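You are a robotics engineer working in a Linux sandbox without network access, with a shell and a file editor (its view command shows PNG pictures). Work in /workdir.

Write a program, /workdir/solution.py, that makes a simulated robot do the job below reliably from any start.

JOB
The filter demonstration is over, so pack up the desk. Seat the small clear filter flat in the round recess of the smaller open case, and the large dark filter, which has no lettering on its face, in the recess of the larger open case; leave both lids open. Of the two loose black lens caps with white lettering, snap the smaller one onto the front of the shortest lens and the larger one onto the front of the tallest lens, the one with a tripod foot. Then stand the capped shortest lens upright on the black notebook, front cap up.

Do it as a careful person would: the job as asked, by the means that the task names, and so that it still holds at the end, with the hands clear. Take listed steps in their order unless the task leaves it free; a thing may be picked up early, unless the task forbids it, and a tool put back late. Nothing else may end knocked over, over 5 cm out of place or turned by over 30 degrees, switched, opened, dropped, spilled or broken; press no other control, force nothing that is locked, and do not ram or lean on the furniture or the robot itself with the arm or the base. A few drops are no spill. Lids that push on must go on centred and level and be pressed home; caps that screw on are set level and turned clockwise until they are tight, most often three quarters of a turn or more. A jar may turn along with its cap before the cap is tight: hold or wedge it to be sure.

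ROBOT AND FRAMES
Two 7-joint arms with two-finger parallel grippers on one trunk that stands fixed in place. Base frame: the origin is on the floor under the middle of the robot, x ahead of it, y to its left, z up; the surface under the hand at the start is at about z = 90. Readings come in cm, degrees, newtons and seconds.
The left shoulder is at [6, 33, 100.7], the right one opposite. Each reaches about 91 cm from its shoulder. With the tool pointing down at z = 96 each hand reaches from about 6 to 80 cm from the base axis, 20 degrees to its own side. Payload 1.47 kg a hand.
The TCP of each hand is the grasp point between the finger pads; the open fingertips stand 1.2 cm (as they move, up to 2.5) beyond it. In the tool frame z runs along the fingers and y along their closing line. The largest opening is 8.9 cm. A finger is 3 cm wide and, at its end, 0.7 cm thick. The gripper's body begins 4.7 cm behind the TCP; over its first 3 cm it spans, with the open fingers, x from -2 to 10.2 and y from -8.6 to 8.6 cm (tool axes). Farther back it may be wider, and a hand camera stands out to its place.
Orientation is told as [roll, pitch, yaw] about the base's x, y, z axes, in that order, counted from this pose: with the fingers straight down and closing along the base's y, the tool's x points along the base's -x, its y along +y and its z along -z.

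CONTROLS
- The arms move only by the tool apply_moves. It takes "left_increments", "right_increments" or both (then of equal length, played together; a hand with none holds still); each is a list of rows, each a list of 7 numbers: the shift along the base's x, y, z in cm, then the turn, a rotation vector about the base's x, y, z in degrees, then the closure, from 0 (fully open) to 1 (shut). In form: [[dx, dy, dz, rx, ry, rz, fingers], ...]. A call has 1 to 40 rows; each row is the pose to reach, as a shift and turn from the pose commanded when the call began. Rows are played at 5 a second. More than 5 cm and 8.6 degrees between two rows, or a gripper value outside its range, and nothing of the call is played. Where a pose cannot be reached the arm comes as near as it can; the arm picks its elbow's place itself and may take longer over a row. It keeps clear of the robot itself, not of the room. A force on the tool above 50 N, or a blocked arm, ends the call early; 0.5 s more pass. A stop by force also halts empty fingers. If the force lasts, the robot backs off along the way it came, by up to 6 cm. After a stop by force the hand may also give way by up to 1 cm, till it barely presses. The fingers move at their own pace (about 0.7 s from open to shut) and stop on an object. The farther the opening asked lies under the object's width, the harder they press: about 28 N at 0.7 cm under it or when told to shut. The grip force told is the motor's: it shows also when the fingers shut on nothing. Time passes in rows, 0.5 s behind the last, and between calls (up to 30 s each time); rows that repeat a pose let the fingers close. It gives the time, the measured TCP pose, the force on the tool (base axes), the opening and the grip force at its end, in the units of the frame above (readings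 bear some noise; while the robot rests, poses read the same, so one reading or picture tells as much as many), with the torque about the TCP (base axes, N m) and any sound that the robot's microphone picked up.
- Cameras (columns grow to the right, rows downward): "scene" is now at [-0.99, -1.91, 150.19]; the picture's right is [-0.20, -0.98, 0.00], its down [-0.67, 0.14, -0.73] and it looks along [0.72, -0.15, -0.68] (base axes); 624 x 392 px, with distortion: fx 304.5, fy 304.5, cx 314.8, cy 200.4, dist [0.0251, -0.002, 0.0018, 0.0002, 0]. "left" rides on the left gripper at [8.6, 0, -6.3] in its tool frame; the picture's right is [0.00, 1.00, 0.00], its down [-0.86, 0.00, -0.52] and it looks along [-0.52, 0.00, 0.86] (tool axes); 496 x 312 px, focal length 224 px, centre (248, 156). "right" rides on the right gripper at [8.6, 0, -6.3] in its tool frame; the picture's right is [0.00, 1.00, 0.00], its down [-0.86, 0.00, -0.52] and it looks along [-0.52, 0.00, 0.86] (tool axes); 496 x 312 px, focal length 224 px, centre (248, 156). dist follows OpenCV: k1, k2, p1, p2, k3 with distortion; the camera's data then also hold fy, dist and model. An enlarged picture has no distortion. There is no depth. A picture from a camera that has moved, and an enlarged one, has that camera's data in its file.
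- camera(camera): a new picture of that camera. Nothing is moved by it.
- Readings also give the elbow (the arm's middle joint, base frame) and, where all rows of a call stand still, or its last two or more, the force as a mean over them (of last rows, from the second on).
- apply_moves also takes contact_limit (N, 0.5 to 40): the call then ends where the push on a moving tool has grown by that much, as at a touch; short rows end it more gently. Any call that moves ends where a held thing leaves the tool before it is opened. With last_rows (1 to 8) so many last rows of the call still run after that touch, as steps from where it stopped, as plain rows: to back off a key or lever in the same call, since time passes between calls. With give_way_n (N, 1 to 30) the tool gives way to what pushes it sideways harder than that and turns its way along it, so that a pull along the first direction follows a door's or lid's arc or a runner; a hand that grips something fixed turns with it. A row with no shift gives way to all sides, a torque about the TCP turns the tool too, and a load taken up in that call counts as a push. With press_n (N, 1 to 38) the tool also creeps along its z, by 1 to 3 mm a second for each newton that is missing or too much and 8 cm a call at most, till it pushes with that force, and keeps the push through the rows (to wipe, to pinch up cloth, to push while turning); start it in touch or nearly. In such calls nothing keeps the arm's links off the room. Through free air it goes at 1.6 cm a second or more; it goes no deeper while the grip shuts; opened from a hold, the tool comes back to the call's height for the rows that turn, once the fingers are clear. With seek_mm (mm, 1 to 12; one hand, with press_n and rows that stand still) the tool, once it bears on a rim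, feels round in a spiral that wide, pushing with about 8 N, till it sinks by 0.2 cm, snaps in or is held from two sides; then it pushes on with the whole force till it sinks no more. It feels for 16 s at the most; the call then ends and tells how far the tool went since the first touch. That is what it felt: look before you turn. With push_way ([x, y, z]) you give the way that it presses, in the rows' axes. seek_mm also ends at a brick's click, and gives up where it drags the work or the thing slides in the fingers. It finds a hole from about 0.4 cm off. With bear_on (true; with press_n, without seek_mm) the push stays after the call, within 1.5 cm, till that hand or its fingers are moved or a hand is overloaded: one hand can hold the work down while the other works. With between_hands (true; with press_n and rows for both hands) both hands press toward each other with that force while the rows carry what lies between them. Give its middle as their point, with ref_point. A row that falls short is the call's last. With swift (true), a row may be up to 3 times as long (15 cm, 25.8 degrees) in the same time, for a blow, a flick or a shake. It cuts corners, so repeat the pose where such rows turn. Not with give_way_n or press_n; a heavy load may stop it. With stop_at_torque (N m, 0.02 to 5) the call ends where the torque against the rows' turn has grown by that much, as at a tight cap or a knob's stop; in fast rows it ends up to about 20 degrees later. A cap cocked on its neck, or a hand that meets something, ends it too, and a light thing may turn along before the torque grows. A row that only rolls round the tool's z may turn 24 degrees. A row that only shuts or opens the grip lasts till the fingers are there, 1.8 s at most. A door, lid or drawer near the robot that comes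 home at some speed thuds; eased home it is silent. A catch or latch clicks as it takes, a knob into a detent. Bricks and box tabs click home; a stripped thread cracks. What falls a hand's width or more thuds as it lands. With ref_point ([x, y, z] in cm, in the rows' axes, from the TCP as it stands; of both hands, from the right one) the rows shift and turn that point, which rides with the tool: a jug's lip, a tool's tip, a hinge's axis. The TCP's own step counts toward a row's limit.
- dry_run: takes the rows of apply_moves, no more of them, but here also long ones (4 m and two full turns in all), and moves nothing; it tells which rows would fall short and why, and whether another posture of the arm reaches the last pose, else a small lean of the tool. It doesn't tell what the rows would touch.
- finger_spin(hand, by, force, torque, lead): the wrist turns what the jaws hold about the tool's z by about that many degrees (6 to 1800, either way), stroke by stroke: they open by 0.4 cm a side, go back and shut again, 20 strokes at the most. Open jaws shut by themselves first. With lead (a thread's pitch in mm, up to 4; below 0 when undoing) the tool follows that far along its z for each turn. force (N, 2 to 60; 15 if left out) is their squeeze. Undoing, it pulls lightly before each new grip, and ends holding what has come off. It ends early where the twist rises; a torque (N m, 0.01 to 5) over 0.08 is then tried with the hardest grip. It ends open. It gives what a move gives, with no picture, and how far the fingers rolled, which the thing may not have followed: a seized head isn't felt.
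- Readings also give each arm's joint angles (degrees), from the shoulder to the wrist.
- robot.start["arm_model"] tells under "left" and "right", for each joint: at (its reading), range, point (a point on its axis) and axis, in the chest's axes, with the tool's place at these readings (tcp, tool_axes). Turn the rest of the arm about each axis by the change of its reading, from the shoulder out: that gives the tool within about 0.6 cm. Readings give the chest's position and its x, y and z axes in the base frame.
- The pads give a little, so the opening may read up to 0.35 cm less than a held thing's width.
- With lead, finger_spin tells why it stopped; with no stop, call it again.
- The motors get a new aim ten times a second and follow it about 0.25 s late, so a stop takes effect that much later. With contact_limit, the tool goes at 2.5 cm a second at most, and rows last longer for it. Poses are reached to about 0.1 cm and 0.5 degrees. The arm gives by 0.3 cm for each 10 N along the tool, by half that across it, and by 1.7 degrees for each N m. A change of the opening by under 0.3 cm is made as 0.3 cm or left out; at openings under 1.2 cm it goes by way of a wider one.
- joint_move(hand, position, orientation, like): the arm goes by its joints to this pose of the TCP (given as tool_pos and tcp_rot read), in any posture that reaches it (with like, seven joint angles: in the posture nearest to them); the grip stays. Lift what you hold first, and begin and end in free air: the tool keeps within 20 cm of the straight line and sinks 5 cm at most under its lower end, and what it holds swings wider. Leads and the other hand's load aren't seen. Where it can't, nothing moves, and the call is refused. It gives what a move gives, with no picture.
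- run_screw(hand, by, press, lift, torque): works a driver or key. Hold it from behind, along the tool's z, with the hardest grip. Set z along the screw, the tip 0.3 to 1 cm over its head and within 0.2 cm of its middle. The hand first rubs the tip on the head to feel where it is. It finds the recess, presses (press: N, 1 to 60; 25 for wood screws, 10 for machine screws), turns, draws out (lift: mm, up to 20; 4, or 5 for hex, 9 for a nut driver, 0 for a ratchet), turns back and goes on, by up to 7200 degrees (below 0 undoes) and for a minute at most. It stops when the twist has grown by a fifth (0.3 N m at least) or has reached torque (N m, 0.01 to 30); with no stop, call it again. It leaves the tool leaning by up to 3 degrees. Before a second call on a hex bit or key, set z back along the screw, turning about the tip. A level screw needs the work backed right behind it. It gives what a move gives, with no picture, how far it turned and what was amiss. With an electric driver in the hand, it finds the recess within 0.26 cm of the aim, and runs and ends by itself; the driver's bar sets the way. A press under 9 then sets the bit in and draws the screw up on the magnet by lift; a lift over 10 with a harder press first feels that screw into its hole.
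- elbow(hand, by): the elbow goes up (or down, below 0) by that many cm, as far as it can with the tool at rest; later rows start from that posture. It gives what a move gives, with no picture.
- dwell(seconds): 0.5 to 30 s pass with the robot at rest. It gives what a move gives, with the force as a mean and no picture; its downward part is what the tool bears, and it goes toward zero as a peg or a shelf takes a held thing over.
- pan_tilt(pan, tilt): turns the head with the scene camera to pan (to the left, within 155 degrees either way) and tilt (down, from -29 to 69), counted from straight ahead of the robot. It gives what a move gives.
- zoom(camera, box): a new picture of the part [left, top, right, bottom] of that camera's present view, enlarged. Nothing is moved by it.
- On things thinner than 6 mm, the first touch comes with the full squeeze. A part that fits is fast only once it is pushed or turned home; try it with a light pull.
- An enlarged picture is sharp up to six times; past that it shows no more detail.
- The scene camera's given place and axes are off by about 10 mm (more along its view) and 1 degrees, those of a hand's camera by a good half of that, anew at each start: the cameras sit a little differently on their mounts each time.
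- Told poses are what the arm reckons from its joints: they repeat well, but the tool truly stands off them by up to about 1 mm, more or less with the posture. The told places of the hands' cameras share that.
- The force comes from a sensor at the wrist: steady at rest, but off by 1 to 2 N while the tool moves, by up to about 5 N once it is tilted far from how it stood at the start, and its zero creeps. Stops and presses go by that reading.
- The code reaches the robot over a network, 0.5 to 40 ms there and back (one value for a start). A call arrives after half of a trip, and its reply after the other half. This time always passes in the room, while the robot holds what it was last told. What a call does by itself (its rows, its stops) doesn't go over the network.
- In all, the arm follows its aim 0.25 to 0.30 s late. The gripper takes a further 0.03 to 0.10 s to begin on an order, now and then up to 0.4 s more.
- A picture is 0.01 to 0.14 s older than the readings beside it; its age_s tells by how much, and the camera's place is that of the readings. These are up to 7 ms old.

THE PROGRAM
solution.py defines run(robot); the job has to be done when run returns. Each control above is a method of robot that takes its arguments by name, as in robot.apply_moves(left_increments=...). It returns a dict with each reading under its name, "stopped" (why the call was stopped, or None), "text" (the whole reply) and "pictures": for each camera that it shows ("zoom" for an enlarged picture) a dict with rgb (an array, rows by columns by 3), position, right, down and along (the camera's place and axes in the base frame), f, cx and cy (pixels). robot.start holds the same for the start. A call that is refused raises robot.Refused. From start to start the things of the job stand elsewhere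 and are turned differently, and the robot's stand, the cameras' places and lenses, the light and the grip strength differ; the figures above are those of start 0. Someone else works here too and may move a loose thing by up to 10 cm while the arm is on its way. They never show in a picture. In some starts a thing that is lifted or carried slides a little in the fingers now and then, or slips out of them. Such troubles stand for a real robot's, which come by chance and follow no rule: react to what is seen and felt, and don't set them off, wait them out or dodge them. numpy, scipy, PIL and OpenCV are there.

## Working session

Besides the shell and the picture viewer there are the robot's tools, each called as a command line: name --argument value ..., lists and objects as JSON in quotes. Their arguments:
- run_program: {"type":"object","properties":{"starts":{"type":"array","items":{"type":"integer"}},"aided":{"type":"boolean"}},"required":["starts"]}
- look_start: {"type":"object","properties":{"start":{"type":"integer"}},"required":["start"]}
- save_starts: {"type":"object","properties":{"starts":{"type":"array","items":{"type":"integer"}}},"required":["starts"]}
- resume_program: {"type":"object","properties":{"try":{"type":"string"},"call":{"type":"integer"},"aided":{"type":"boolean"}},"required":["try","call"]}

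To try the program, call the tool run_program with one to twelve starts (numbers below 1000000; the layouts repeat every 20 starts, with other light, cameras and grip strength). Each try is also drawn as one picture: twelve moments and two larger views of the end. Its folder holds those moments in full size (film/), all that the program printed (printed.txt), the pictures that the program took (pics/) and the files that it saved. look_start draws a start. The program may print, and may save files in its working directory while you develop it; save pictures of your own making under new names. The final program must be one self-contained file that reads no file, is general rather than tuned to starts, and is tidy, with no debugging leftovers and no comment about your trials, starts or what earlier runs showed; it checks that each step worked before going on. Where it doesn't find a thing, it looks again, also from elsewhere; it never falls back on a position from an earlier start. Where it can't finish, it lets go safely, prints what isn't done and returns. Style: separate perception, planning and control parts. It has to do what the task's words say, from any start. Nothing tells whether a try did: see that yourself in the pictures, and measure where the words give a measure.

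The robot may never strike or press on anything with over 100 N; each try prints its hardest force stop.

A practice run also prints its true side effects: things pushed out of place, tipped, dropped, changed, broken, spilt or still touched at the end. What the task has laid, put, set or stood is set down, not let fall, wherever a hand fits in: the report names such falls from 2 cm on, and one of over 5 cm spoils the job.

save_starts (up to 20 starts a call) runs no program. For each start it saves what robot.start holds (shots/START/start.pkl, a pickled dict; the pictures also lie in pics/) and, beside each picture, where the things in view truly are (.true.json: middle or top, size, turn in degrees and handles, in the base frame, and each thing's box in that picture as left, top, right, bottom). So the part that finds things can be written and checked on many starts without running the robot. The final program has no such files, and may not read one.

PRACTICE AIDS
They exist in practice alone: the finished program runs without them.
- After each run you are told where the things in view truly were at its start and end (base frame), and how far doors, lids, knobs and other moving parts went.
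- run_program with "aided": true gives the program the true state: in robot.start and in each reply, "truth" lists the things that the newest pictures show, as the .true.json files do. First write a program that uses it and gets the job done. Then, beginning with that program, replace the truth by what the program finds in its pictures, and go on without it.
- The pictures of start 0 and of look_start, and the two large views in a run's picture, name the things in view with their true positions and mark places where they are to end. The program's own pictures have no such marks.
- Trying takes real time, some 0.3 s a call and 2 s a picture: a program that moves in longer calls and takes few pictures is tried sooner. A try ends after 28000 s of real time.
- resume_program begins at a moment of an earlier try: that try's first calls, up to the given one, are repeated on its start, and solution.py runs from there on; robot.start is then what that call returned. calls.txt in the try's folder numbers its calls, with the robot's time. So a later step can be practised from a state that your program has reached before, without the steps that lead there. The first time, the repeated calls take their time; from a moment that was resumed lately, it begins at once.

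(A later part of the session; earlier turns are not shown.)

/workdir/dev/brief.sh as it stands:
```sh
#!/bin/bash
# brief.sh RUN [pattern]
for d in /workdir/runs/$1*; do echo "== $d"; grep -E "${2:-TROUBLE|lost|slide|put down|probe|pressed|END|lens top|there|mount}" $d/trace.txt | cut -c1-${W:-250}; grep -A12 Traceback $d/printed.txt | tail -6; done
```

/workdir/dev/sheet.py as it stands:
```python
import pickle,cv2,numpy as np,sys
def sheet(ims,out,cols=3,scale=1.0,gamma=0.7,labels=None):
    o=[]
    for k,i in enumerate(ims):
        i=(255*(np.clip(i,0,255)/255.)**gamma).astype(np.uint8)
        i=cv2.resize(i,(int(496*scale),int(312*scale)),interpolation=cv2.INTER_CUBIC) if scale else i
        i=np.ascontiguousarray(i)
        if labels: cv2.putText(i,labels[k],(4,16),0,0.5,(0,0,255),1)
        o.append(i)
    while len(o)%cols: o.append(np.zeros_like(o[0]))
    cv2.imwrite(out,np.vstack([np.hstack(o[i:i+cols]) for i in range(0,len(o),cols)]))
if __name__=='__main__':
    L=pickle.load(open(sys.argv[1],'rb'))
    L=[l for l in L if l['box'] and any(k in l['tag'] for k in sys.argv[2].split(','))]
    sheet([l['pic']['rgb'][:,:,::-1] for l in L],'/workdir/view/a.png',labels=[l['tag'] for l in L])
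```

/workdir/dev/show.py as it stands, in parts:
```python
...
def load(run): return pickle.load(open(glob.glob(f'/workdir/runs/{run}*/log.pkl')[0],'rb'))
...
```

run_program --starts '[31,42,45,46,47,49]' --aided true

```text
start 31: the program ran to its end; ended at 719 s after 489 calls; force stops 0; side effects: none; picture: runs/021_start31/film.png
truly, at the start (base frame, cm): 58mm UV filter middle [42.2, -8.2, 90.3], turned -135.0 degrees; 58mm UV filter case top [40.3, 7.6, 90.3], turned 36.0 degrees; 77mm polarizing filter middle [44.0, -8.0, 90.9], turned -90.0 degrees; 77mm polarizing filter case top [59.0, -8.0, 90.3], turned 90.0 degrees; standard prime lens middle [53.0, -21.0, 93.6], turned -90.0 degrees; telephoto zoom lens middle [57.0, 20.0, 101.5], turned -90.0 degrees; standard prime rear cap middle [53.0, -21.0, 90.7], turned -90.0 degrees; notebook middle [57.0, -38.0, 90.6], turned -90.0 degrees; telephoto lens focus ring middle [57.0, 20.0, 107.3], turned to 0.0 degrees (shut 0.0, open 110.0); telephoto lens zoom ring middle [57.0, 20.0, 102.5], turned to 0.0 degrees (shut 0.0, open 80.0); tripod collar middle [57.0, 18.6, 97.2], turned to 0.0 degrees (shut 0.0, open 90.0); 58mm UV filter case middle [40.3, 7.6, 90.4], turned 36.0 degrees; telephoto zoom front cap middle [43.0, 20.0, 90.4], turned -90.0 degrees; 58mm UV filter case lid middle [44.9, 1.2, 90.5], turned to 175.0 degrees (shut 0.0, open 175.0); 77mm polarizer ring middle [44.0, -8.0, 91.3], turned to -0.0 degrees (shut 0.0, open 360.0); telephoto zoom rear cap middle [57.0, 20.0, 90.7], turned -90.0 degrees
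truly, at the end (base frame, cm): 58mm UV filter middle [40.4, 7.6, 90.7], turned -83.0 degrees; 58mm UV filter case top [40.3, 7.6, 90.3], turned 36.0 degrees; 77mm polarizing filter middle [59.1, -8.1, 90.5], turned -99.0 degrees; 77mm polarizing filter case top [59.1, -8.0, 90.3], turned 90.0 degrees; standard prime lens middle [56.9, -38.0, 94.9], turned -89.0 degrees; telephoto zoom lens middle [57.0, 19.9, 101.5], turned -90.0 degrees; standard prime rear cap middle [56.9, -38.0, 92.0], turned -89.0 degrees; notebook middle [57.0, -38.0, 90.6], turned -90.0 degrees
truly, parts that move: telephoto lens focus ring turns from 0 (shut) to 110 (open) degrees: 0 at the start, 0 to 0 on the way, 0 at the end; telephoto lens zoom ring turns from 0 (shut) to 80 (open) degrees: 0 at the start, 0 to 0 on the way, 0 at the end; tripod collar turns from 0 (shut) to 90 (open) degrees: 0 at the start, 0 to 0 on the way, 0 at the end; 58mm UV filter case lid turns from 0 (shut) to 175 (open) degrees: 175 at the start, 175 to 175 on the way, 175 at the end; 77mm polarizer ring turns from 0 (shut) to 360 (open) degrees: -0 at the start, -0.1 to -0 on the way, -0.1 at the end; standard lens focus ring turns from 0 (shut) to 110 (open) degrees: 0 at the start, 0 to 0 on the way, 0 at the end; 77mm polarizing filter case lid turns from 0 (shut) to 175 (open) degrees: 175 at the start, 175 to 175 on the way, 175 at the end; 58mm neutral density filter case lid turns from 0 (shut) to 175 (open) degrees: -0 at the start, -0 to -0 on the way, -0 at the end
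cpu 13 pics 87

start 42: the program ran to its end; ended at 919 s after 632 calls; force stops 0; side effects: none; picture: runs/021_start42/film.png
truly, at the start (base frame, cm): 58mm UV filter middle [42.3, 10.9, 90.3], turned -146.0 degrees; 58mm UV filter case top [66.3, 20.4, 90.3], turned -94.0 degrees; 77mm polarizing filter middle [39.0, 2.0, 90.2], turned -90.0 degrees; 77mm polarizing filter case top [54.0, 2.0, 90.3], turned 90.0 degrees; standard prime lens middle [48.0, -11.0, 93.6], turned -90.0 degrees; telephoto zoom lens middle [52.0, 30.0, 101.5], turned -90.0 degrees; standard prime rear cap middle [48.0, -11.0, 90.7], turned -90.0 degrees; notebook middle [51.1, -26.7, 90.6], turned -87.0 degrees; telephoto lens focus ring middle [52.0, 30.0, 107.3], turned to 0.0 degrees (shut 0.0, open 110.0); standard lens focus ring middle [48.0, -11.0, 94.9], turned to 0.0 degrees (shut 0.0, open 110.0); telephoto lens zoom ring middle [52.0, 30.0, 102.5], turned to 0.0 degrees (shut 0.0, open 80.0); standard prime front cap middle [37.0, -14.0, 90.4], turned -90.0 degrees; 77mm polarizer ring middle [39.0, 2.0, 90.6], turned to -0.0 degrees (shut 0.0, open 360.0); tripod collar middle [52.0, 28.6, 97.2], turned to 0.0 degrees (shut 0.0, open 90.0); telephoto zoom front cap middle [38.0, 30.0, 90.4], turned -90.0 degrees
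truly, at the end (base frame, cm): 58mm UV filter middle [66.3, 20.4, 90.7], turned -145.0 degrees; 58mm UV filter case top [66.4, 20.4, 90.3], turned -94.0 degrees; 77mm polarizing filter middle [54.0, 2.0, 90.5], turned -162.0 degrees; 77mm polarizing filter case top [54.0, 2.0, 90.3], turned 90.0 degrees; standard prime lens middle [51.4, -27.0, 94.9], turned -91.0 degrees; telephoto zoom lens middle [52.0, 30.0, 101.5], turned -90.0 degrees; standard prime rear cap middle [51.4, -27.0, 92.0], turned -91.0 degrees; notebook middle [51.1, -26.7, 90.6], turned -87.0 degrees
truly, parts that move: telephoto lens focus ring turns from 0 (shut) to 110 (open) degrees: 0 at the start, 0 to 0 on the way, 0 at the end; standard lens focus ring turns from 0 (shut) to 110 (open) degrees: 0 at the start, 0 to 0 on the way, 0 at the end; telephoto lens zoom ring turns from 0 (shut) to 80 (open) degrees: 0 at the start, 0 to 0 on the way, 0 at the end; 77mm polarizer ring turns from 0 (shut) to 360 (open) degrees: -0 at the start, -0.1 to -0 on the way, -0.1 at the end; tripod collar turns from 0 (shut) to 90 (open) degrees: 0 at the start, 0 to 0 on the way, 0 at the end; 58mm UV filter case lid turns from 0 (shut) to 175 (open) degrees: 175 at the start, 175 to 175 on the way, 175 at the end; 77mm polarizing filter case lid turns from 0 (shut) to 175 (open) degrees: 175 at the start, 175 to 175 on the way, 175 at the end; 58mm neutral density filter case lid turns from 0 (shut) to 175 (open) degrees: -0 at the start, -0 to -0 on the way, -0 at the end
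Trouble: the fingers missed the dark filter.
Trouble: the small cap did not snap on.
Trouble: the small cap did not snap on.
cpu 19 pics 113

start 45: the program ran to its end; ended at 238 s after 116 calls; force stops 0; side effects: none; picture: runs/021_start45/film.png
truly, at the start (base frame, cm): 58mm UV filter middle [32.8, 3.6, 90.3], turned 166.0 degrees; 58mm UV filter case top [55.9, 14.8, 90.3], turned 65.0 degrees; 77mm polarizing filter middle [39.0, -3.0, 90.2], turned -90.0 degrees; 77mm polarizing filter case top [54.0, -3.0, 90.3], turned 90.0 degrees; standard prime lens middle [48.0, -16.0, 93.6], turned -90.0 degrees; telephoto zoom lens middle [52.0, 25.0, 101.5], turned -90.0 degrees; standard prime rear cap middle [48.0, -16.0, 90.7], turned -90.0 degrees; notebook middle [52.0, -33.0, 90.6], turned -90.0 degrees; telephoto lens focus ring middle [52.0, 25.0, 107.3], turned to 0.0 degrees (shut 0.0, open 110.0); telephoto lens zoom ring middle [52.0, 25.0, 102.5], turned to 0.0 degrees (shut 0.0, open 80.0); tripod collar middle [52.0, 23.6, 97.2], turned to 0.0 degrees (shut 0.0, open 90.0); telephoto zoom front cap middle [38.0, 25.0, 90.4], turned -90.0 degrees; 77mm polarizer ring middle [39.0, -3.0, 90.6], turned to -0.0 degrees (shut 0.0, open 360.0); telephoto zoom rear cap middle [52.0, 25.0, 90.7], turned -90.0 degrees; 58mm UV filter case middle [55.9, 14.8, 90.4], turned 65.0 degrees; standard lens focus ring middle [48.0, -16.0, 94.9], turned to 0.0 degrees (shut 0.0, open 110.0)
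truly, at the end (base frame, cm): 58mm UV filter middle [32.8, 3.6, 90.3], turned 166.0 degrees; 58mm UV filter case top [57.5, 11.1, 90.3], turned 65.0 degrees; 77mm polarizing filter middle [39.0, -3.0, 90.2], turned -90.0 degrees; 77mm polarizing filter case top [54.0, -3.0, 90.3], turned 90.0 degrees; standard prime lens middle [48.0, -16.0, 93.6], turned -90.0 degrees; telephoto zoom lens middle [52.0, 25.0, 101.5], turned -90.0 degrees; standard prime rear cap middle [48.0, -16.0, 90.7], turned -90.0 degrees; notebook middle [52.0, -33.0, 90.6], turned -90.0 degrees; 58mm UV filter case middle [57.5, 11.1, 90.4], turned 65.0 degrees; 58mm UV filter case lid middle [64.6, 7.8, 90.5], turned to 175.0 degrees (shut 0.0, open 175.0); 77mm polarizing filter case middle [54.0, -3.0, 90.4], turned 90.0 degrees; 77mm polarizing filter case lid middle [63.8, -3.0, 90.6], turned to 175.0 degrees (shut 0.0, open 175.0); tripod collar middle [52.0, 23.6, 97.2], turned to 0.0 degrees (shut 0.0, open 90.0); telephoto zoom rear cap middle [52.0, 25.0, 90.7], turned -90.0 degrees; telephoto lens zoom ring middle [52.0, 25.0, 102.5], turned to 0.0 degrees (shut 0.0, open 80.0); telephoto lens focus ring middle [52.0, 25.0, 107.3], turned to 0.0 degrees (shut 0.0, open 110.0)
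truly, parts that move: telephoto lens focus ring turns from 0 (shut) to 110 (open) degrees: 0 at the start, 0 to 0 on the way, 0 at the end; telephoto lens zoom ring turns from 0 (shut) to 80 (open) degrees: 0 at the start, 0 to 0 on the way, 0 at the end; tripod collar turns from 0 (shut) to 90 (open) degrees: 0 at the start, 0 to 0 on the way, 0 at the end; 77mm polarizer ring turns from 0 (shut) to 360 (open) degrees: -0 at the start, -0 to -0 on the way, -0 at the end; standard lens focus ring turns from 0 (shut) to 110 (open) degrees: 0 at the start, 0 to 0 on the way, 0 at the end; 58mm UV filter case lid turns from 0 (shut) to 175 (open) degrees: 175 at the start, 175 to 175 on the way, 175 at the end; 77mm polarizing filter case lid turns from 0 (shut) to 175 (open) degrees: 175 at the start, 175 to 175 on the way, 175 at the end; 58mm neutral density filter case lid turns from 0 (shut) to 175 (open) degrees: -0 at the start, -0 to -0 on the way, -0 at the end
Trouble: the left arm did not arrive: out of reach.
Trouble: the left hand finds no clear way.
Trouble: the left hand finds no clear way.
Trouble: the left hand finds no clear way.
Trouble: the left hand finds no clear way.
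Trouble: the left hand finds no clear way.
Trouble: the left hand finds no clear way.
Trouble: the left hand finds no clear way.
Trouble: the left hand finds no clear way.
Trouble: the left hand finds no clear way.
Trouble: the left hand finds no clear way.
Trouble: the left hand finds no clear way.
Trouble: the left hand finds no clear way.
Trouble: the left hand finds no clear way.
Trouble: the left hand finds no clear way.
Trouble: the left hand finds no clear way.
Trouble: the left hand finds no clear way.
Trouble: the left hand finds no clear way.
Trouble: the left hand finds no clear way.
Trouble: the left hand finds no clear way.
Trouble: the left hand finds no clear way.
Trouble: the left hand finds no clear way.
Trouble: the left hand finds no clear way.
Trouble: the left hand finds no clear way.
Trouble: the left hand finds no clear way.
Trouble: the left hand finds no clear way.
Trouble: the left hand finds no clear way.
Trouble: the left hand finds no clear way.
Trouble: the left hand finds no clear way.
Trouble: the left hand finds no clear way.
Trouble: the left hand finds no clear way.
Trouble: the left hand finds no clear way.
Trouble: the left hand finds no clear way.
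Trouble: the left hand finds no clear way.
Trouble: the left hand finds no clear way.
Trouble: the left hand finds no clear way.
Not done: the clear filter is not on the small case.
Not done: the dark filter is not on the large case.
Not done: the small cap is not on the short lens.
Not done: the large cap is not on the tall lens.
Not done: the short lens is not on the notebook.
cpu 130 pics 35

start 46: the program ran to its end; ended at 253 s after 129 calls; force stops 0; side effects: none; picture: runs/021_start46/film.png
truly, at the start (base frame, cm): 58mm UV filter middle [39.4, 10.6, 90.3], turned 168.0 degrees; 58mm UV filter case top [62.4, 14.8, 90.3], turned 168.0 degrees; 77mm polarizing filter middle [39.0, -8.0, 90.2], turned -90.0 degrees; 77mm polarizing filter case top [54.0, -8.0, 90.3], turned 90.0 degrees; standard prime lens middle [48.0, -21.0, 93.6], turned -90.0 degrees; telephoto zoom lens middle [52.0, 20.0, 101.5], turned -90.0 degrees; standard prime rear cap middle [48.0, -21.0, 90.7], turned -90.0 degrees; notebook middle [52.0, -38.0, 90.6], turned -90.0 degrees; telephoto lens focus ring middle [52.0, 20.0, 107.3], turned to 0.0 degrees (shut 0.0, open 110.0); telephoto lens zoom ring middle [52.0, 20.0, 102.5], turned to 0.0 degrees (shut 0.0, open 80.0); tripod collar middle [52.0, 18.6, 97.2], turned to 0.0 degrees (shut 0.0, open 90.0); telephoto zoom front cap middle [38.0, 20.0, 90.4], turned -90.0 degrees; telephoto zoom rear cap middle [52.0, 20.0, 90.7], turned -90.0 degrees; 77mm polarizer ring middle [39.0, -8.0, 90.6], turned to -0.0 degrees (shut 0.0, open 360.0); standard lens focus ring middle [48.0, -21.0, 94.9], turned to 0.0 degrees (shut 0.0, open 110.0); standard prime front cap middle [37.0, -24.0, 90.4],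 turned -90.0 degrees
truly, at the end (base frame, cm): 58mm UV filter middle [39.4, 10.6, 90.3], turned 168.0 degrees; 58mm UV filter case top [62.4, 14.8, 90.3], turned 168.0 degrees; 77mm polarizing filter middle [39.0, -8.0, 90.2], turned -90.0 degrees; 77mm polarizing filter case top [54.0, -8.0, 90.3], turned 90.0 degrees; standard prime lens middle [48.0, -21.0, 93.6], turned -90.0 degrees; telephoto zoom lens middle [52.0, 20.0, 101.5], turned -90.0 degrees; standard prime rear cap middle [48.0, -21.0, 90.7], turned -90.0 degrees; notebook middle [52.0, -38.0, 90.6], turned -90.0 degrees; 58mm UV filter case middle [62.4, 14.8, 90.4], turned 168.0 degrees; 58mm UV filter case lid middle [64.1, 22.5, 90.5], turned to 175.0 degrees (shut 0.0, open 175.0); tripod collar middle [52.0, 18.6, 97.2], turned to 0.0 degrees (shut 0.0, open 90.0); telephoto lens zoom ring middle [52.0, 20.0, 102.5], turned to 0.0 degrees (shut 0.0, open 80.0); telephoto lens focus ring middle [52.0, 20.0, 107.3], turned to 0.0 degrees (shut 0.0, open 110.0); telephoto zoom rear cap middle [52.0, 20.0, 90.7], turned -90.0 degrees; 58mm polarizing filter case lid middle [80.7, -1.2, 92.6], turned to -0.0 degrees (shut 0.0, open 175.0); 58mm polarizing filter middle [80.7, -1.3, 91.9], turned -28.0 degrees
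truly, parts that move: telephoto lens focus ring turns from 0 (shut) to 110 (open) degrees: 0 at the start, 0 to 0 on the way, 0 at the end; telephoto lens zoom ring turns from 0 (shut) to 80 (open) degrees: 0 at the start, 0 to 0 on the way, 0 at the end; tripod collar turns from 0 (shut) to 90 (open) degrees: 0 at the start, 0 to 0 on the way, 0 at the end; 77mm polarizer ring turns from 0 (shut) to 360 (open) degrees: -0 at the start, -0 to -0 on the way, -0 at the end; standard lens focus ring turns from 0 (shut) to 110 (open) degrees: 0 at the start, 0 to 0 on the way, 0 at the end; 77mm polarizing filter case lid turns from 0 (shut) to 175 (open) degrees: 175 at the start, 175 to 175 on the way, 175 at the end; 58mm UV filter case lid turns from 0 (shut) to 175 (open) degrees: 175 at the start, 175 to 175 on the way, 175 at the end; 58mm neutral density filter case lid turns from 0 (shut) to 175 (open) degrees: -0 at the start, -0 to -0 on the way, -0 at the end
Trouble: joint_move was refused: it found no way there; nothing moved.
Trouble: the left hand finds no clear way.
Trouble: the left hand finds no clear way.
Trouble: the left hand finds no clear way.
Trouble: the left hand finds no clear way.
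Trouble: the left hand finds no clear way.
Trouble: the left hand finds no clear way.
Trouble: the left hand finds no clear way.
Trouble: the left hand finds no clear way.
Trouble: the left hand finds no clear way.
Trouble: the left hand finds no clear way.
Trouble: the left hand finds no clear way.
Trouble: the left hand finds no clear way.
Trouble: the left hand finds no clear way.
Trouble: the left hand finds no clear way.
Trouble: the left hand finds no clear way.
Trouble: the left hand finds no clear way.
Trouble: the left hand finds no clear way.
Trouble: the left hand finds no clear way.
Trouble: the left hand finds no clear way.
Trouble: the left hand finds no clear way.
Trouble: the left hand finds no clear way.
Trouble: the left hand finds no clear way.
Trouble: the left hand finds no clear way.
Trouble: the left hand finds no clear way.
Trouble: the left hand finds no clear way.
Trouble: the left hand finds no clear way.
Trouble: the left hand finds no clear way.
Trouble: the left hand finds no clear way.
Trouble: the left hand finds no clear way.
Trouble: the left hand finds no clear way.
Trouble: the left hand finds no clear way.
Trouble: the left hand finds no clear way.
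Trouble: the left hand finds no clear way.
Trouble: the left hand finds no clear way.
Trouble: the left hand finds no clear way.
Trouble: the left hand finds no clear way.
Not done: the clear filter is not on the small case.
Not done: the dark filter is not on the large case.
Not done: the small cap is not on the short lens.
Not done: the large cap is not on the tall lens.
Not done: the short lens is not on the notebook.
cpu 139 pics 36

start 47: the program ran to its end; ended at 217 s after 105 calls; force stops 0; side effects: none; picture: runs/021_start47/film.png
truly, at the start (base frame, cm): 58mm UV filter middle [39.7, 3.7, 90.3], turned -165.0 degrees; 58mm UV filter case top [72.5, 11.3, 90.7], turned -43.0 degrees; 77mm polarizing filter middle [44.0, -3.0, 90.2], turned -90.0 degrees; 77mm polarizing filter case top [58.9, -3.1, 90.6], turned 91.0 degrees; standard prime lens middle [53.0, -16.0, 93.6], turned -90.0 degrees; telephoto zoom lens middle [57.0, 25.0, 101.5], turned -90.0 degrees; standard prime rear cap middle [53.0, -16.0, 90.7], turned -90.0 degrees; notebook middle [57.0, -33.0, 90.6], turned -90.0 degrees; telephoto lens focus ring middle [57.0, 25.0, 107.3], turned to 0.0 degrees (shut 0.0, open 110.0); telephoto lens zoom ring middle [57.0, 25.0, 102.5], turned to 0.0 degrees (shut 0.0, open 80.0); standard prime front cap middle [42.0, -19.0, 90.4], turned -90.0 degrees; standard lens focus ring middle [53.0, -16.0, 94.9], turned to 0.0 degrees (shut 0.0, open 110.0); 77mm polarizer ring middle [44.0, -3.0, 90.6], turned to 0.0 degrees (shut 0.0, open 360.0); telephoto zoom front cap middle [43.0, 25.0, 90.4], turned -90.0 degrees; tripod collar middle [57.0, 23.6, 97.2], turned to 0.0 degrees (shut 0.0, open 90.0)
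truly, at the end (base frame, cm): 58mm UV filter middle [39.7, 3.7, 90.3], turned -165.0 degrees; 58mm UV filter case top [72.5, 11.3, 90.7], turned -43.0 degrees; 77mm polarizing filter middle [44.0, -3.0, 90.2], turned -90.0 degrees; 77mm polarizing filter case top [58.9, -3.1, 90.6], turned 91.0 degrees; standard prime lens middle [53.0, -16.0, 93.6], turned -90.0 degrees; telephoto zoom lens middle [57.0, 25.0, 101.5], turned -90.0 degrees; standard prime rear cap middle [53.0, -16.0, 90.7], turned -90.0 degrees; notebook middle [57.0, -33.0, 90.6], turned -90.0 degrees; 58mm UV filter case middle [72.5, 11.3, 90.7], turned -43.0 degrees; tripod collar middle [57.0, 23.6, 97.2], turned to 0.0 degrees (shut 0.0, open 90.0); 58mm UV filter case lid middle [67.2, 5.5, 90.2], turned to 175.0 degrees (shut 0.0, open 175.0); telephoto lens zoom ring middle [57.0, 25.0, 102.5], turned to 0.0 degrees (shut 0.0, open 80.0); telephoto lens focus ring middle [57.0, 25.0, 107.3], turned to 0.0 degrees (shut 0.0, open 110.0); telephoto zoom rear cap middle [57.0, 25.0, 90.7], turned -90.0 degrees; 77mm polarizing filter case lid middle [68.7, -3.0, 90.9], turned to 175.0 degrees (shut 0.0, open 175.0); 58mm polarizing filter case lid middle [85.7, 3.8, 92.6], turned to -0.0 degrees (shut 0.0, open 175.0)
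truly, parts that move: telephoto lens focus ring turns from 0 (shut) to 110 (open) degrees: 0 at the start, 0 to 0 on the way, 0 at the end; telephoto lens zoom ring turns from 0 (shut) to 80 (open) degrees: 0 at the start, 0 to 0 on the way, 0 at the end; standard lens focus ring turns from 0 (shut) to 110 (open) degrees: 0 at the start, 0 to 0 on the way, 0 at the end; 77mm polarizer ring turns from 0 (shut) to 360 (open) degrees: 0 at the start, 0 to 0 on the way, 0 at the end; tripod collar turns from 0 (shut) to 90 (open) degrees: 0 at the start, 0 to 0 on the way, 0 at the end; 58mm UV filter case lid turns from 0 (shut) to 175 (open) degrees: 175 at the start, 175 to 175 on the way, 175 at the end; 77mm polarizing filter case lid turns from 0 (shut) to 175 (open) degrees: 175 at the start, 175 to 175 on the way, 175 at the end; 58mm neutral density filter case lid turns from 0 (shut) to 175 (open) degrees: -0 at the start, -0 to -0 on the way, -0 at the end
Trouble: the left hand finds no clear way.
Trouble: the left hand finds no clear way.
Trouble: the left hand finds no clear way.
Trouble: the left hand finds no clear way.
Trouble: the left hand finds no clear way.
Trouble: the left hand finds no clear way.
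Trouble: the left hand finds no clear way.
Trouble: the left hand finds no clear way.
Trouble: the left hand finds no clear way.
Trouble: the left hand finds no clear way.
Trouble: the left hand finds no clear way.
Trouble: the left hand finds no clear way.
Trouble: the left hand finds no clear way.
Trouble: the left hand finds no clear way.
Trouble: the left hand finds no clear way.
Trouble: the left hand finds no clear way.
Trouble: the left hand finds no clear way.
Trouble: the left hand finds no clear way.
Trouble: the left hand finds no clear way.
Trouble: the left hand finds no clear way.
Trouble: the left hand finds no clear way.
Trouble: the left hand finds no clear way.
Trouble: the left hand finds no clear way.
Trouble: the left hand finds no clear way.
Trouble: the left hand finds no clear way.
Trouble: the left hand finds no clear way.
Trouble: the left hand finds no clear way.
Trouble: the left hand finds no clear way.
Trouble: the left hand finds no clear way.
Trouble: the left hand finds no clear way.
Trouble: the left hand finds no clear way.
Trouble: the left hand finds no clear way.
Trouble: the left hand finds no clear way.
Trouble: the left hand finds no clear way.
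Trouble: the left hand finds no clear way.
Trouble: the left hand finds no clear way.
Not done: the clear filter is not on the small case.
Not done: the dark filter is not on the large case.
Not done: the small cap is not on the short lens.
Not done: the large cap is not on the tall lens.
Not done: the short lens is not on the notebook.
cpu 109 pics 35

start 49: the program ran to its end; ended at 854 s after 630 calls; force stops 0; side effects: tele cap tipped; picture: runs/021_start49/film.png
truly, at the start (base frame, cm): 58mm UV filter middle [18.3, 47.3, 90.3], turned 4.0 degrees; 58mm UV filter case top [30.7, 71.1, 90.3], turned 175.0 degrees; 77mm polarizing filter middle [33.2, 36.1, 90.2], turned -45.0 degrees; 77mm polarizing filter case top [43.8, 46.7, 90.3], turned 135.0 degrees; standard prime lens middle [48.8, 33.3, 93.6], turned -45.0 degrees; telephoto zoom lens middle [22.6, 65.1, 101.5], turned -45.0 degrees; standard prime rear cap middle [48.8, 33.3, 90.7], turned -45.0 degrees; notebook middle [65.0, 23.7, 90.6], turned -142.0 degrees; 77mm polarizer ring middle [33.2, 36.1, 90.6], turned to -0.0 degrees (shut 0.0, open 360.0); standard prime front cap middle [43.1, 23.4, 90.4], turned -45.0 degrees; standard lens focus ring middle [48.8, 33.3, 94.9], turned to 0.0 degrees (shut 0.0, open 110.0); telephoto lens focus ring middle [22.6, 65.1, 107.3], turned to 0.0 degrees (shut 0.0, open 110.0); telephoto lens zoom ring middle [22.6, 65.1, 102.5], turned to 0.0 degrees (shut 0.0, open 80.0)
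truly, at the end (base frame, cm): 58mm UV filter middle [34.5, 72.6, 90.7], turned 29.0 degrees; 58mm UV filter case top [34.5, 72.7, 90.3], turned 176.0 degrees; 77mm polarizing filter middle [43.9, 46.8, 90.5], turned -11.0 degrees; 77mm polarizing filter case top [43.9, 46.7, 90.3], turned 135.0 degrees; standard prime lens middle [65.2, 23.7, 94.9], turned -44.0 degrees; telephoto zoom lens middle [22.6, 65.1, 101.5], turned -45.0 degrees; standard prime rear cap middle [65.2, 23.7, 92.0], turned -44.0 degrees; notebook middle [65.0, 23.7, 90.6], turned -142.0 degrees; telephoto lens focus ring middle [22.6, 65.1, 107.3], turned to 0.0 degrees (shut 0.0, open 110.0); telephoto lens zoom ring middle [22.6, 65.1, 102.5], turned to 0.0 degrees (shut 0.0, open 80.0); tripod collar middle [23.6, 64.1, 97.2], turned to 0.0 degrees (shut 0.0, open 90.0); telephoto zoom front cap middle [10.7, 50.2, 90.4], turned -22.0 degrees; telephoto zoom rear cap middle [22.6, 65.1, 90.7], turned -45.0 degrees
truly, parts that move: 77mm polarizer ring turns from 0 (shut) to 360 (open) degrees: -0 at the start, -0.4 to -0 on the way, -0.4 at the end; standard lens focus ring turns from 0 (shut) to 110 (open) degrees: 0 at the start, 0 to 0 on the way, 0 at the end; telephoto lens focus ring turns from 0 (shut) to 110 (open) degrees: 0 at the start, 0 to 0 on the way, 0 at the end; telephoto lens zoom ring turns from 0 (shut) to 80 (open) degrees: 0 at the start, 0 to 0 on the way, 0 at the end; tripod collar turns from 0 (shut) to 90 (open) degrees: 0 at the start, 0 to 0 on the way, 0 at the end; 77mm polarizing filter case lid turns from 0 (shut) to 175 (open) degrees: 175 at the start, 175 to 175 on the way, 175 at the end; 58mm neutral density filter case lid turns from 0 (shut)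 to 175 (open) degrees: -0 at the start, -0 to -0 on the way, -0 at the end; 58mm UV filter case lid turns from 0 (shut) to 175 (open) degrees: 175 at the start, 175 to 175 on the way, 175 at the end
Trouble: the left arm did not arrive: stopped in row 5 (left hand): the held thing left the tool; the commanded pose is now the measured one.
Trouble: the left arm did not arrive: stopped in row 10 (left hand): the held thing left the tool; the commanded pose is now the measured one.
Trouble: joint_move was refused: it found no way there; nothing moved.
Trouble: not found: large cap.
Trouble: not found: large cap.
Trouble: joint_move was refused: it found no way there; nothing moved.
Trouble: not found: large cap.
Not done: the large cap is not on the tall lens.
cpu 24 pics 145
```

```bash
cd /workdir; for s in 45 46 47; do echo == $s; grep -n -m1 -B7 -A2 TROUBLE runs/021_start$s/trace.txt | cut -c1-230; done; echo; W=260 dev/brief.sh 021_start31 'END|probe|pressed|touches'; W=260 dev/brief.sh 021_start42 'TROUBLE|gripped|END|probe|pressed|pulled|touches|held|true-grip|put down'
```

```text
== 45
139-185s #33 measured large case [54.0 -3.0 t0 z90.0 y90.0] (0.00,0.01,90.33 t0.3 s0.99 v1.00) (0.00,0.01,90.32 t0.0 s0.99 v1.00)
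140-185s #33 yaw large case [54.0 -3.0 t0 z90.0 y90.0] 0.00
141-185s #33 slide small case [55.9 14.8 t0 z90.0 y65.0] [ 1.6 -3.9  0. ] 4.87 left (merit 1.77 yaw 130 lean 30)
142-188s #33 go left [((54.2), (-1.0), (101.0), 83), ((58.5), (11.8), (101.0), 130), ((58.5), (11.8), (97.5), 130)]
143-192s #34 confirmed small case [55.9 14.8 t0 z90.0 y65.0] (-0.01,0.01,90.29 t0.0 s1.00 v1.00)
144-193s #34 go left [((58.5), (11.8), (97.5), 130), ((57.3), (13.1), (97.5), 130), ((57.3), (13.1), (96.2), 130)]
145-196s #34 settled 0 [ 0.04  0.07 -0.02]
146:208s #34 TROUBLE the left arm did not arrive: out of reach
147-208s #34 TROUBLE the left hand finds no clear way
148-208s #34 TROUBLE the left hand finds no clear way
== 46
2-7s #1 seen tall lens 0.85 [48.77 17.73 90.  ] 267 MOVED
3-7s #1 seen large case 0.82 [50.97 -8.55 90.32] 358 MOVED
4-7s #1 seen short lens 0.99 [ 44.82 -20.78  90.  ] 0 MOVED
5-7s #1 seen large cap 1.00 [36.46 18.62 90.  ] 0 MOVED
6-7s #1 seen dark filter 1.00 [36.78 -8.27 90.  ] 0 MOVED
7-7s #1 seen small cap 1.00 [ 34.5 -23.5  90. ] 0 MOVED
8-7s #1 seen clear filter 1.00 [37.57  9.54 90.  ] 0 MOVED
9:9s #1 TROUBLE joint_move was refused: it found no way there; nothing moved
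10-10s #2 seen notebook 0.79 [ 48.28 -37.13  90.  ] 2 
11-10s #2 seen tall lens 0.85 [48.78 17.72 90.  ] 267 
== 47
127-178s #32 seen clear filter 0.78 [39.74  3.79 90.01] 0 
128-180s #32 go left [((48.5), (18.3), (123.0), 102), ((52.7), (16.8), (123.0), 102), ((66.9), (11.9), (99.6), 102)]
129-183s #33 recognise small case [72.58 11.31 90.77] 0.90 1.00
130-183s #33 go left [((66.9), (11.9), (100.0), 102), ((68.5), (16.1), (100.0), 202), ((68.5), (16.1), (100.0), 202)]
131-187s #34 recognise small case [72.6  11.49 90.9 ] 0.85 1.00
132-187s #34 measured small case [72.5 11.3 t5 z90.0 y-43.0] (0.07,0.06,90.76 t1.8 s0.64 v1.00) (0.01,-0.02,90.34 t0.0 s0.38 v1.00)
133-187s #34 yaw small case [72.5 11.3 t5 z90.0 y-43.0] 224.00
134:187s #34 TROUBLE the left hand finds no clear way
135-187s #34 TROUBLE the left hand finds no clear way
136-187s #34 TROUBLE the left hand finds no clear way

== /workdir/runs/021_start31
322s #48 touches clear filter [[-0.02, 0.0, 0.04], [0.02, -0.13, 0.12], [0.13, 0.03, 0.11], [0.01, 0.1, 0.03], [-0.14, -0.02, 0.12]] -> [-0.    0.05  0.04]
345s #48 probe clear filter 0.37 0.69 0.03
431s #58 touches dark filter [[-0.0, -0.03, 0.03], [-0.09, -0.09, 0.05], [0.07, -0.03, 0.09], [0.09, 0.01, 0.08], [-0.07, 0.09, 0.12]] -> [-0.05 -0.06  0.04]
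454s #58 probe dark filter 0.35 0.74 0.06
528s #68 touches small cap [[0.06, 0.01, 0.23], [-0.16, -0.18, 0.35], [0.22, -0.15, 0.31], [0.15, 0.17, 0.33], [-0.21, 0.15, 0.33]] -> [0.06 0.01 0.23]
540s #68 pressed 19 snap [-2.3 -1.6 18.6] [0.29 0.13 0.04]
628s #78 touches large cap [[-0.01, 0.0, 0.18], [-0.11, 0.07, 0.19], [-0.19, -0.05, 0.22], [0.18, -0.26, 0.29], [0.19, 0.18, 0.34]] -> [-0.06  0.04  0.19]
642s #78 pressed 19 snap [-0.6  0.2 18. ] [-0.03 -0.    0.03]
END clear filter: [0.1 0.  0.3] t0/0 z[90.3, 91.0] | dark filter: [ 0.  -0.1  0.1] t0/0 z[90.3, 90.8] | small cap: [0.  0.  2.9] t0/0 z[97.4, 98.2] | large cap: [ 0.   0.  10.8] t0/0 z[112.0, 112.7] | short lens: [-0.1  0.   4.3] t0/0 z[92.1, 97.6]
== /workdir/runs/021_start42
235s #41 gripped clear filter left 5.89 26.7
237s #42 held clear filter [-0.02  0.01  0.02] 0.94 free [-0.47 -0.03  0.24] [-2.2 -0.7] 0.93 0.69
237s #42    true-grip [-0.04 -0.07  0.02] tilt 0
241s #44 held clear filter [0.02 0.01 0.01] 0.79 free [-0.49 -0.02  0.26] [-2.2 -0.6] 0.92 0.71
241s #44    true-grip [-0.03 -0.01  0.01] tilt 0
266s #44 touches clear filter [[0.03, -0.01, 0.03], [-0.09, 0.06, 0.06], [-0.04, -0.15, 0.31], [0.1, -0.03, 0.07], [0.03, 0.08, 0.03]] -> [-0.01  0.04  0.04]
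284s #44 probe clear filter 0.39 0.68 0.01
328s #51 gripped dark filter left 6.96 0.2
330s #51 TROUBLE the fingers missed the dark filter
398s #61 gripped dark filter right 7.84 27.3
400s #62 held dark filter [-0.14 -0.08 -0.01] 0.58 free [ 0.02  0.   -0.14] [-6.9 -0.3] 0.71 0.72
400s #62    true-grip [ 0.1  -0.02 -0.07] tilt 1
405s #64 held dark filter [-0.08 -0.1   0.  ] 0.55 free [-0.41 -0.1   0.1 ] [-1.6  0.2] 0.84 0.74
405s #64    true-grip [ 0.13  0.   -0.07] tilt 0
428s #64 touches dark filter [[0.03, 0.05, -0.0], [-0.09, -0.09, 0.1], [0.07, -0.1, 0.11], [0.11, 0.1, 0.08], [-0.06, 0.05, 0.01]] -> [-0.02  0.05  0.  ]
444s #64 probe dark filter 0.34 0.75 0.07
490s #71 gripped small cap right 6.05 22.7
492s #72 held small cap [-0.01 -0.04 -0.01] 0.87 free [ 0.07 -0.03 -0.08] [-0.1  0.9] 0.96 0.70
492s #72    true-grip [ 0.05  0.01 -0.05] tilt 1
495s #74 held small cap [-0.03 -0.09  0.  ] 0.51 free [-0.11 -0.04 -0.03] [-2.2  0.7] 0.94 0.71
495s #74    true-grip [ 0.01 -0.02 -0.03] tilt 0
520s #74 touches small cap [[0.04, -0.0, 0.19], [0.17, -0.11, 0.33], [0.15, 0.19, 0.34], [-0.19, 0.16, 0.34], [-0.16, -0.17, 0.28]] -> [ 0.04 -0.    0.19]
532s #74 pressed 31  [-1.4 -1.6 30.4] [ 0.43  0.18 -0.07]
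537s #74 pulled False [ 0.6  0.3 -0.4] [-0.38 -0.24  0.63]
537s #74 TROUBLE the small cap did not snap on
551s #74 put down small cap [35.0 -24.1 t0 z90.0 y-94.0] [ 35.1 -24.1  90. ] -0.06
597s #81 gripped small cap right 6.00 22.5
599s #82 held small cap [ 0.03  0.07 -0.01] 0.95 free [0.02 0.07 0.  ] [ 0.3 -0.1] 0.93 0.70
599s #82    true-grip [ 0.03 -0.05  0.03] tilt 0
603s #84 held small cap [-0.06  0.04 -0.  ] 0.55 free [-0.22  0.06  0.03] [-1.7  0.1] 0.96 0.71
603s #84    true-grip [ 0.03  0.01 -0.03] tilt 0
624s #84 touches small cap [[-0.01, 0.04, 0.2], [-0.2, -0.1, 0.34], [0.05, -0.2, 0.33], [0.19, -0.0, 0.34], [-0.04, 0.3, 0.33]] -> [-0.01  0.04  0.2 ]
639s #84 pressed 31  [-2.5 -1.7 31.1] [ 0.44  0.35 -0.13]
643s #84 pulled False [ 1.2  0.1 -0.7] [-0.42 -0.33  0.57]
643s #84 TROUBLE the small cap did not snap on
661s #84 put down small cap [37.1 -14.2 t0 z90.0 y39.0] [ 37.  -14.2  90. ] -0.19
710s #91 gripped small cap left 6.05 23.7
712s #92 held small cap [0.06 0.05 0.01] 0.92 free [-0.05  0.04  0.11] [1.  0.7] 0.97 0.71
712s #92    true-grip [-0.03 -0.04 -0.05] tilt 0
715s #94 held small cap [-0.03  0.12  0.  ] 0.38 free [ 0.04  0.3  -0.37] [-4.5 -3.5] 0.62 0.70
715s #94    true-grip [-0.04 -0.02  0.04] tilt 0
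738s #94 touches small cap [[0.02, 0.03, 0.2], [0.09, 0.16, 0.2], [-0.15, 0.12, 0.34], [-0.13, -0.15, 0.33], [0.2, -0.19, 0.33]] -> [0.05 0.09 0.2 ]
747s #94 pressed 19 snap [-3.   1.8 17.7] [ 0.11 -0.02  0.04]
751s #94 pulled True [-1.4  0.2 -1.1] [-0.03  0.15  0.03]
804s #101 gripped large cap left 7.92 22.1
806s #102 held large cap [0.04 0.03 0.01] 0.75 free [-0.21  0.01  0.28] [0.8 3.4] 0.76 0.76
806s #102    true-grip [-0.05 -0.02 -0.01] tilt 0
810s #104 held large cap [-0.17  0.06  0.01] 0.47 free [-0.18 -0.11  0.11] [-1.7  2.4] 0.70 0.74
810s #104    true-grip [-0.02 -0.07 -0.05] tilt 0
834s #104 touches large cap [[0.01, 0.06, 0.16], [-0.23, 0.14, 0.25], [-0.15, -0.18, 0.28], [0.14, -0.14, 0.24], [0.13, 0.21, 0.27]] -> [0.01 0.06 0.16]
843s #104 pressed 19 snap [-2.   0.1 18. ] [ 0.11 -0.03 -0.02]
846s #104 pulled True [-0.9 -0.3  2.4] [0.   0.11 0.16]
890s #109 gripped short lens right 7.44 25.1
892s #110 held short lens [ 0.03  0.11 -0.  ] 0.31 free [ 0.13  0.06 -0.31] [1.8 0.5] 0.52 0.61
892s #110    true-grip [ 0.07  0.02 -0.09] tilt 0
894s #112 held short lens [ 0.02  0.22 -0.  ] 0.36 free [ 0.22  0.09 -0.32] [-0.8  1.2] 0.44 0.64
894s #112    true-grip [ 0.1  -0.   -0.03] tilt 0
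END clear filter: [-0.1  0.   0.3] t0/0 z[90.3, 91.0] | dark filter: [0.  0.  0.1] t0/0 z[90.3, 90.8] | small cap: [0.  0.  2.9] t0/0 z[97.4, 98.2] | large cap: [ 0.  0. 11.] t0/0 z[112.1, 112.9] | short lens: [ 0.3 -0.3  4.3] t0/0 z[92.1, 97.6]
```

```bash
cd /workdir; W=200 dev/brief.sh 021_start49 'TROUBLE|gripped|END|probe|pressed|fell|put down|lost'; grep -B3 -A1 'left the tool' runs/021_start49/trace.txt | cut -c1-220
```

```text
== /workdir/runs/021_start49
253s #44 gripped clear filter left 5.96 27.6
304s #47 probe clear filter 0.38 0.71 0.04
349s #54 gripped dark filter left 7.68 27.0
352s #55 TROUBLE the left arm did not arrive: stopped in row 5 (left hand): the held thing left the tool; the commanded pose is now the measured one
352s #55 fell dark filter [34.4 37.4 t0 z90.0 y-42.0] [41.5 44.2 90. ] [41.5 44.2 96.1]
426s #69 gripped dark filter left 7.88 27.4
473s #72 probe dark filter 0.36 0.72 0.02
521s #79 gripped small cap left 6.00 24.0
570s #82 pressed 19 snap [-3.6  0.5 18.6] [ 0.12 -0.03 -0.04]
620s #89 gripped large cap left 7.92 23.1
625s #90 TROUBLE the left arm did not arrive: stopped in row 10 (left hand): the held thing left the tool; the commanded pose is now the measured one
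625s #90 fell large cap [10.7 50.3 t175 z89.9 y-22.0] [22.3 62.8 90. ] [ 22.3  62.8 117.7]
632s #92 TROUBLE joint_move was refused: it found no way there; nothing moved
683s #106 TROUBLE not found: large cap
736s #120 TROUBLE not found: large cap
744s #122 TROUBLE joint_move was refused: it found no way there; nothing moved
792s #136 TROUBLE not found: large cap
827s #141 gripped short lens left 7.44 25.0
END clear filter: [ 0.  -0.1  0.3] t0/0 z[90.3, 91.0] | dark filter: [0.1 0.1 0.1] t0/0 z[90.3, 90.8] | small cap: [0. 0. 3.] t0/0 z[97.5, 98.3] | large cap: [-11.9 -14.9 -11.1] t180/0 z[90.0, 90.8] |
351s #55 held dark filter [-0.05  0.01  0.  ] 0.50 free [-0.09  0.01 -0.15] [-4.3  1.2] 0.76 0.72
351s #55    true-grip [ 0.    0.09 -0.08] tilt 1
351s #55 go left [((33.2), (36.1), (96.1), 207), ((42.5), (45.2), (96.1), 230), ((42.5), (45.2), (96.1), 230)]
352s #55 TROUBLE the left arm did not arrive: stopped in row 5 (left hand): the held thing left the tool; the commanded pose is now the measured one
352s #55 fell dark filter [34.4 37.4 t0 z90.0 y-42.0] [41.5 44.2 90. ] [41.5 44.2 96.1]
--
622s #90 held large cap [ 0.01 -0.03  0.01] 0.93 free [ 0.01 -0.07 -0.12] [-2.3 -0.6] 0.87 0.72
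622s #90    true-grip [ 0.01 -0.02  0.03] tilt 0
622s #90 go left [((12.7), (55.2), (117.7), 273), ((22.7), (63.1), (117.7), 273), ((22.7), (63.1), (117.7), 273)]
625s #90 TROUBLE the left arm did not arrive: stopped in row 10 (left hand): the held thing left the tool; the commanded pose is now the measured one
625s #90 fell large cap [10.7 50.3 t175 z89.9 y-22.0] [22.3 62.8 90. ] [ 22.3  62.8 117.7]
```

```bash
cd /workdir; cat > dev/t1.py <<'E'
from show import *
for s in (45,46,47):
    L=load(f'021_start{s}'); l=L[-1]; r=l['read']
    print(s,len(L),r['left_tool_pos'],r['left_tcp_rot'],r['left_joint angles'],r['left_elbow'],r['left_finger_gap'])
print(r['arm_model']['left']['range'])
E
cd dev; python3 t1.py; cd ..; grep -n -B6 -m1 "no clear way" runs/021_start46/trace.txt | cut -c1-220; head -5 runs/021_start46/calls.txt; tail -5 runs/021_start45/calls.txt; grep -h "refused" runs/0*/trace.txt | cut -c1-100; ls runs/021_start46
```

```text
45 35 [58.5, 9.76, 95.21] [-0.2, -29.9, 130.2] [28.8, 61.9, 1.6, 24.1, -13.5, 121.8, -24.3] [30.72, 19.2, 109.89] 2.51
46 36 [65.37, 17.39, 99.61] [0.1, -0.1, -137.9] [26.8, 29.6, -17.3, 73.3, 8.8, 78.3, 52.0] [23.51, 25.92, 123.71] 8.84
47 35 [68.44, 16.12, 100.03] [-0.1, 0.1, -157.9] [24.3, 39.0, -16.4, 57.5, 10.2, 84.7, 32.6] [27.01, 25.11, 120.32] 8.89
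[[-175.0, 175.0], [-116.0, 118.0], [-175.0, 175.0], [-3.0, 181.0], [-175.0, 175.0], [-95.0, 178.0], [-175.0, 175.0]]
125-164s #30 seen large case 0.98 [54.05 -7.85 90.31] 0 
126-164s #30 seen small case 0.94 [62.46 14.9  90.31] 78 
127-164s #30 seen short lens 1.00 [ 48.02 -20.93  89.99] 0 
128-164s #30 seen large cap 1.00 [38.1  20.11 89.99] 0 
129-164s #30 seen dark filter 1.00 [39.07 -7.85 89.99] 0 
130-164s #30 seen clear filter 0.78 [39.51 10.73 89.99] 0 
131:175s #30 TROUBLE the left hand finds no clear way
1 3.6 s joint_move
2 7.0 s joint_move
3 7.0 s zoom
4 8.8 s apply_moves
5 9.6 s joint_move
112 205.3 s apply_moves
113 206.1 s apply_moves
114 207.2 s apply_moves
115 207.9 s apply_moves
116 237.9 s zoom
9s #1 TROUBLE joint_move was refused: it found no way there; nothing moved
632s #92 TROUBLE joint_move was refused: it found no way there; nothing moved
744s #122 TROUBLE joint_move was refused: it found no way there; nothing moved
calls.txt
film
film.png
log.pkl
pics
printed.txt
solution.py
trace.txt
```

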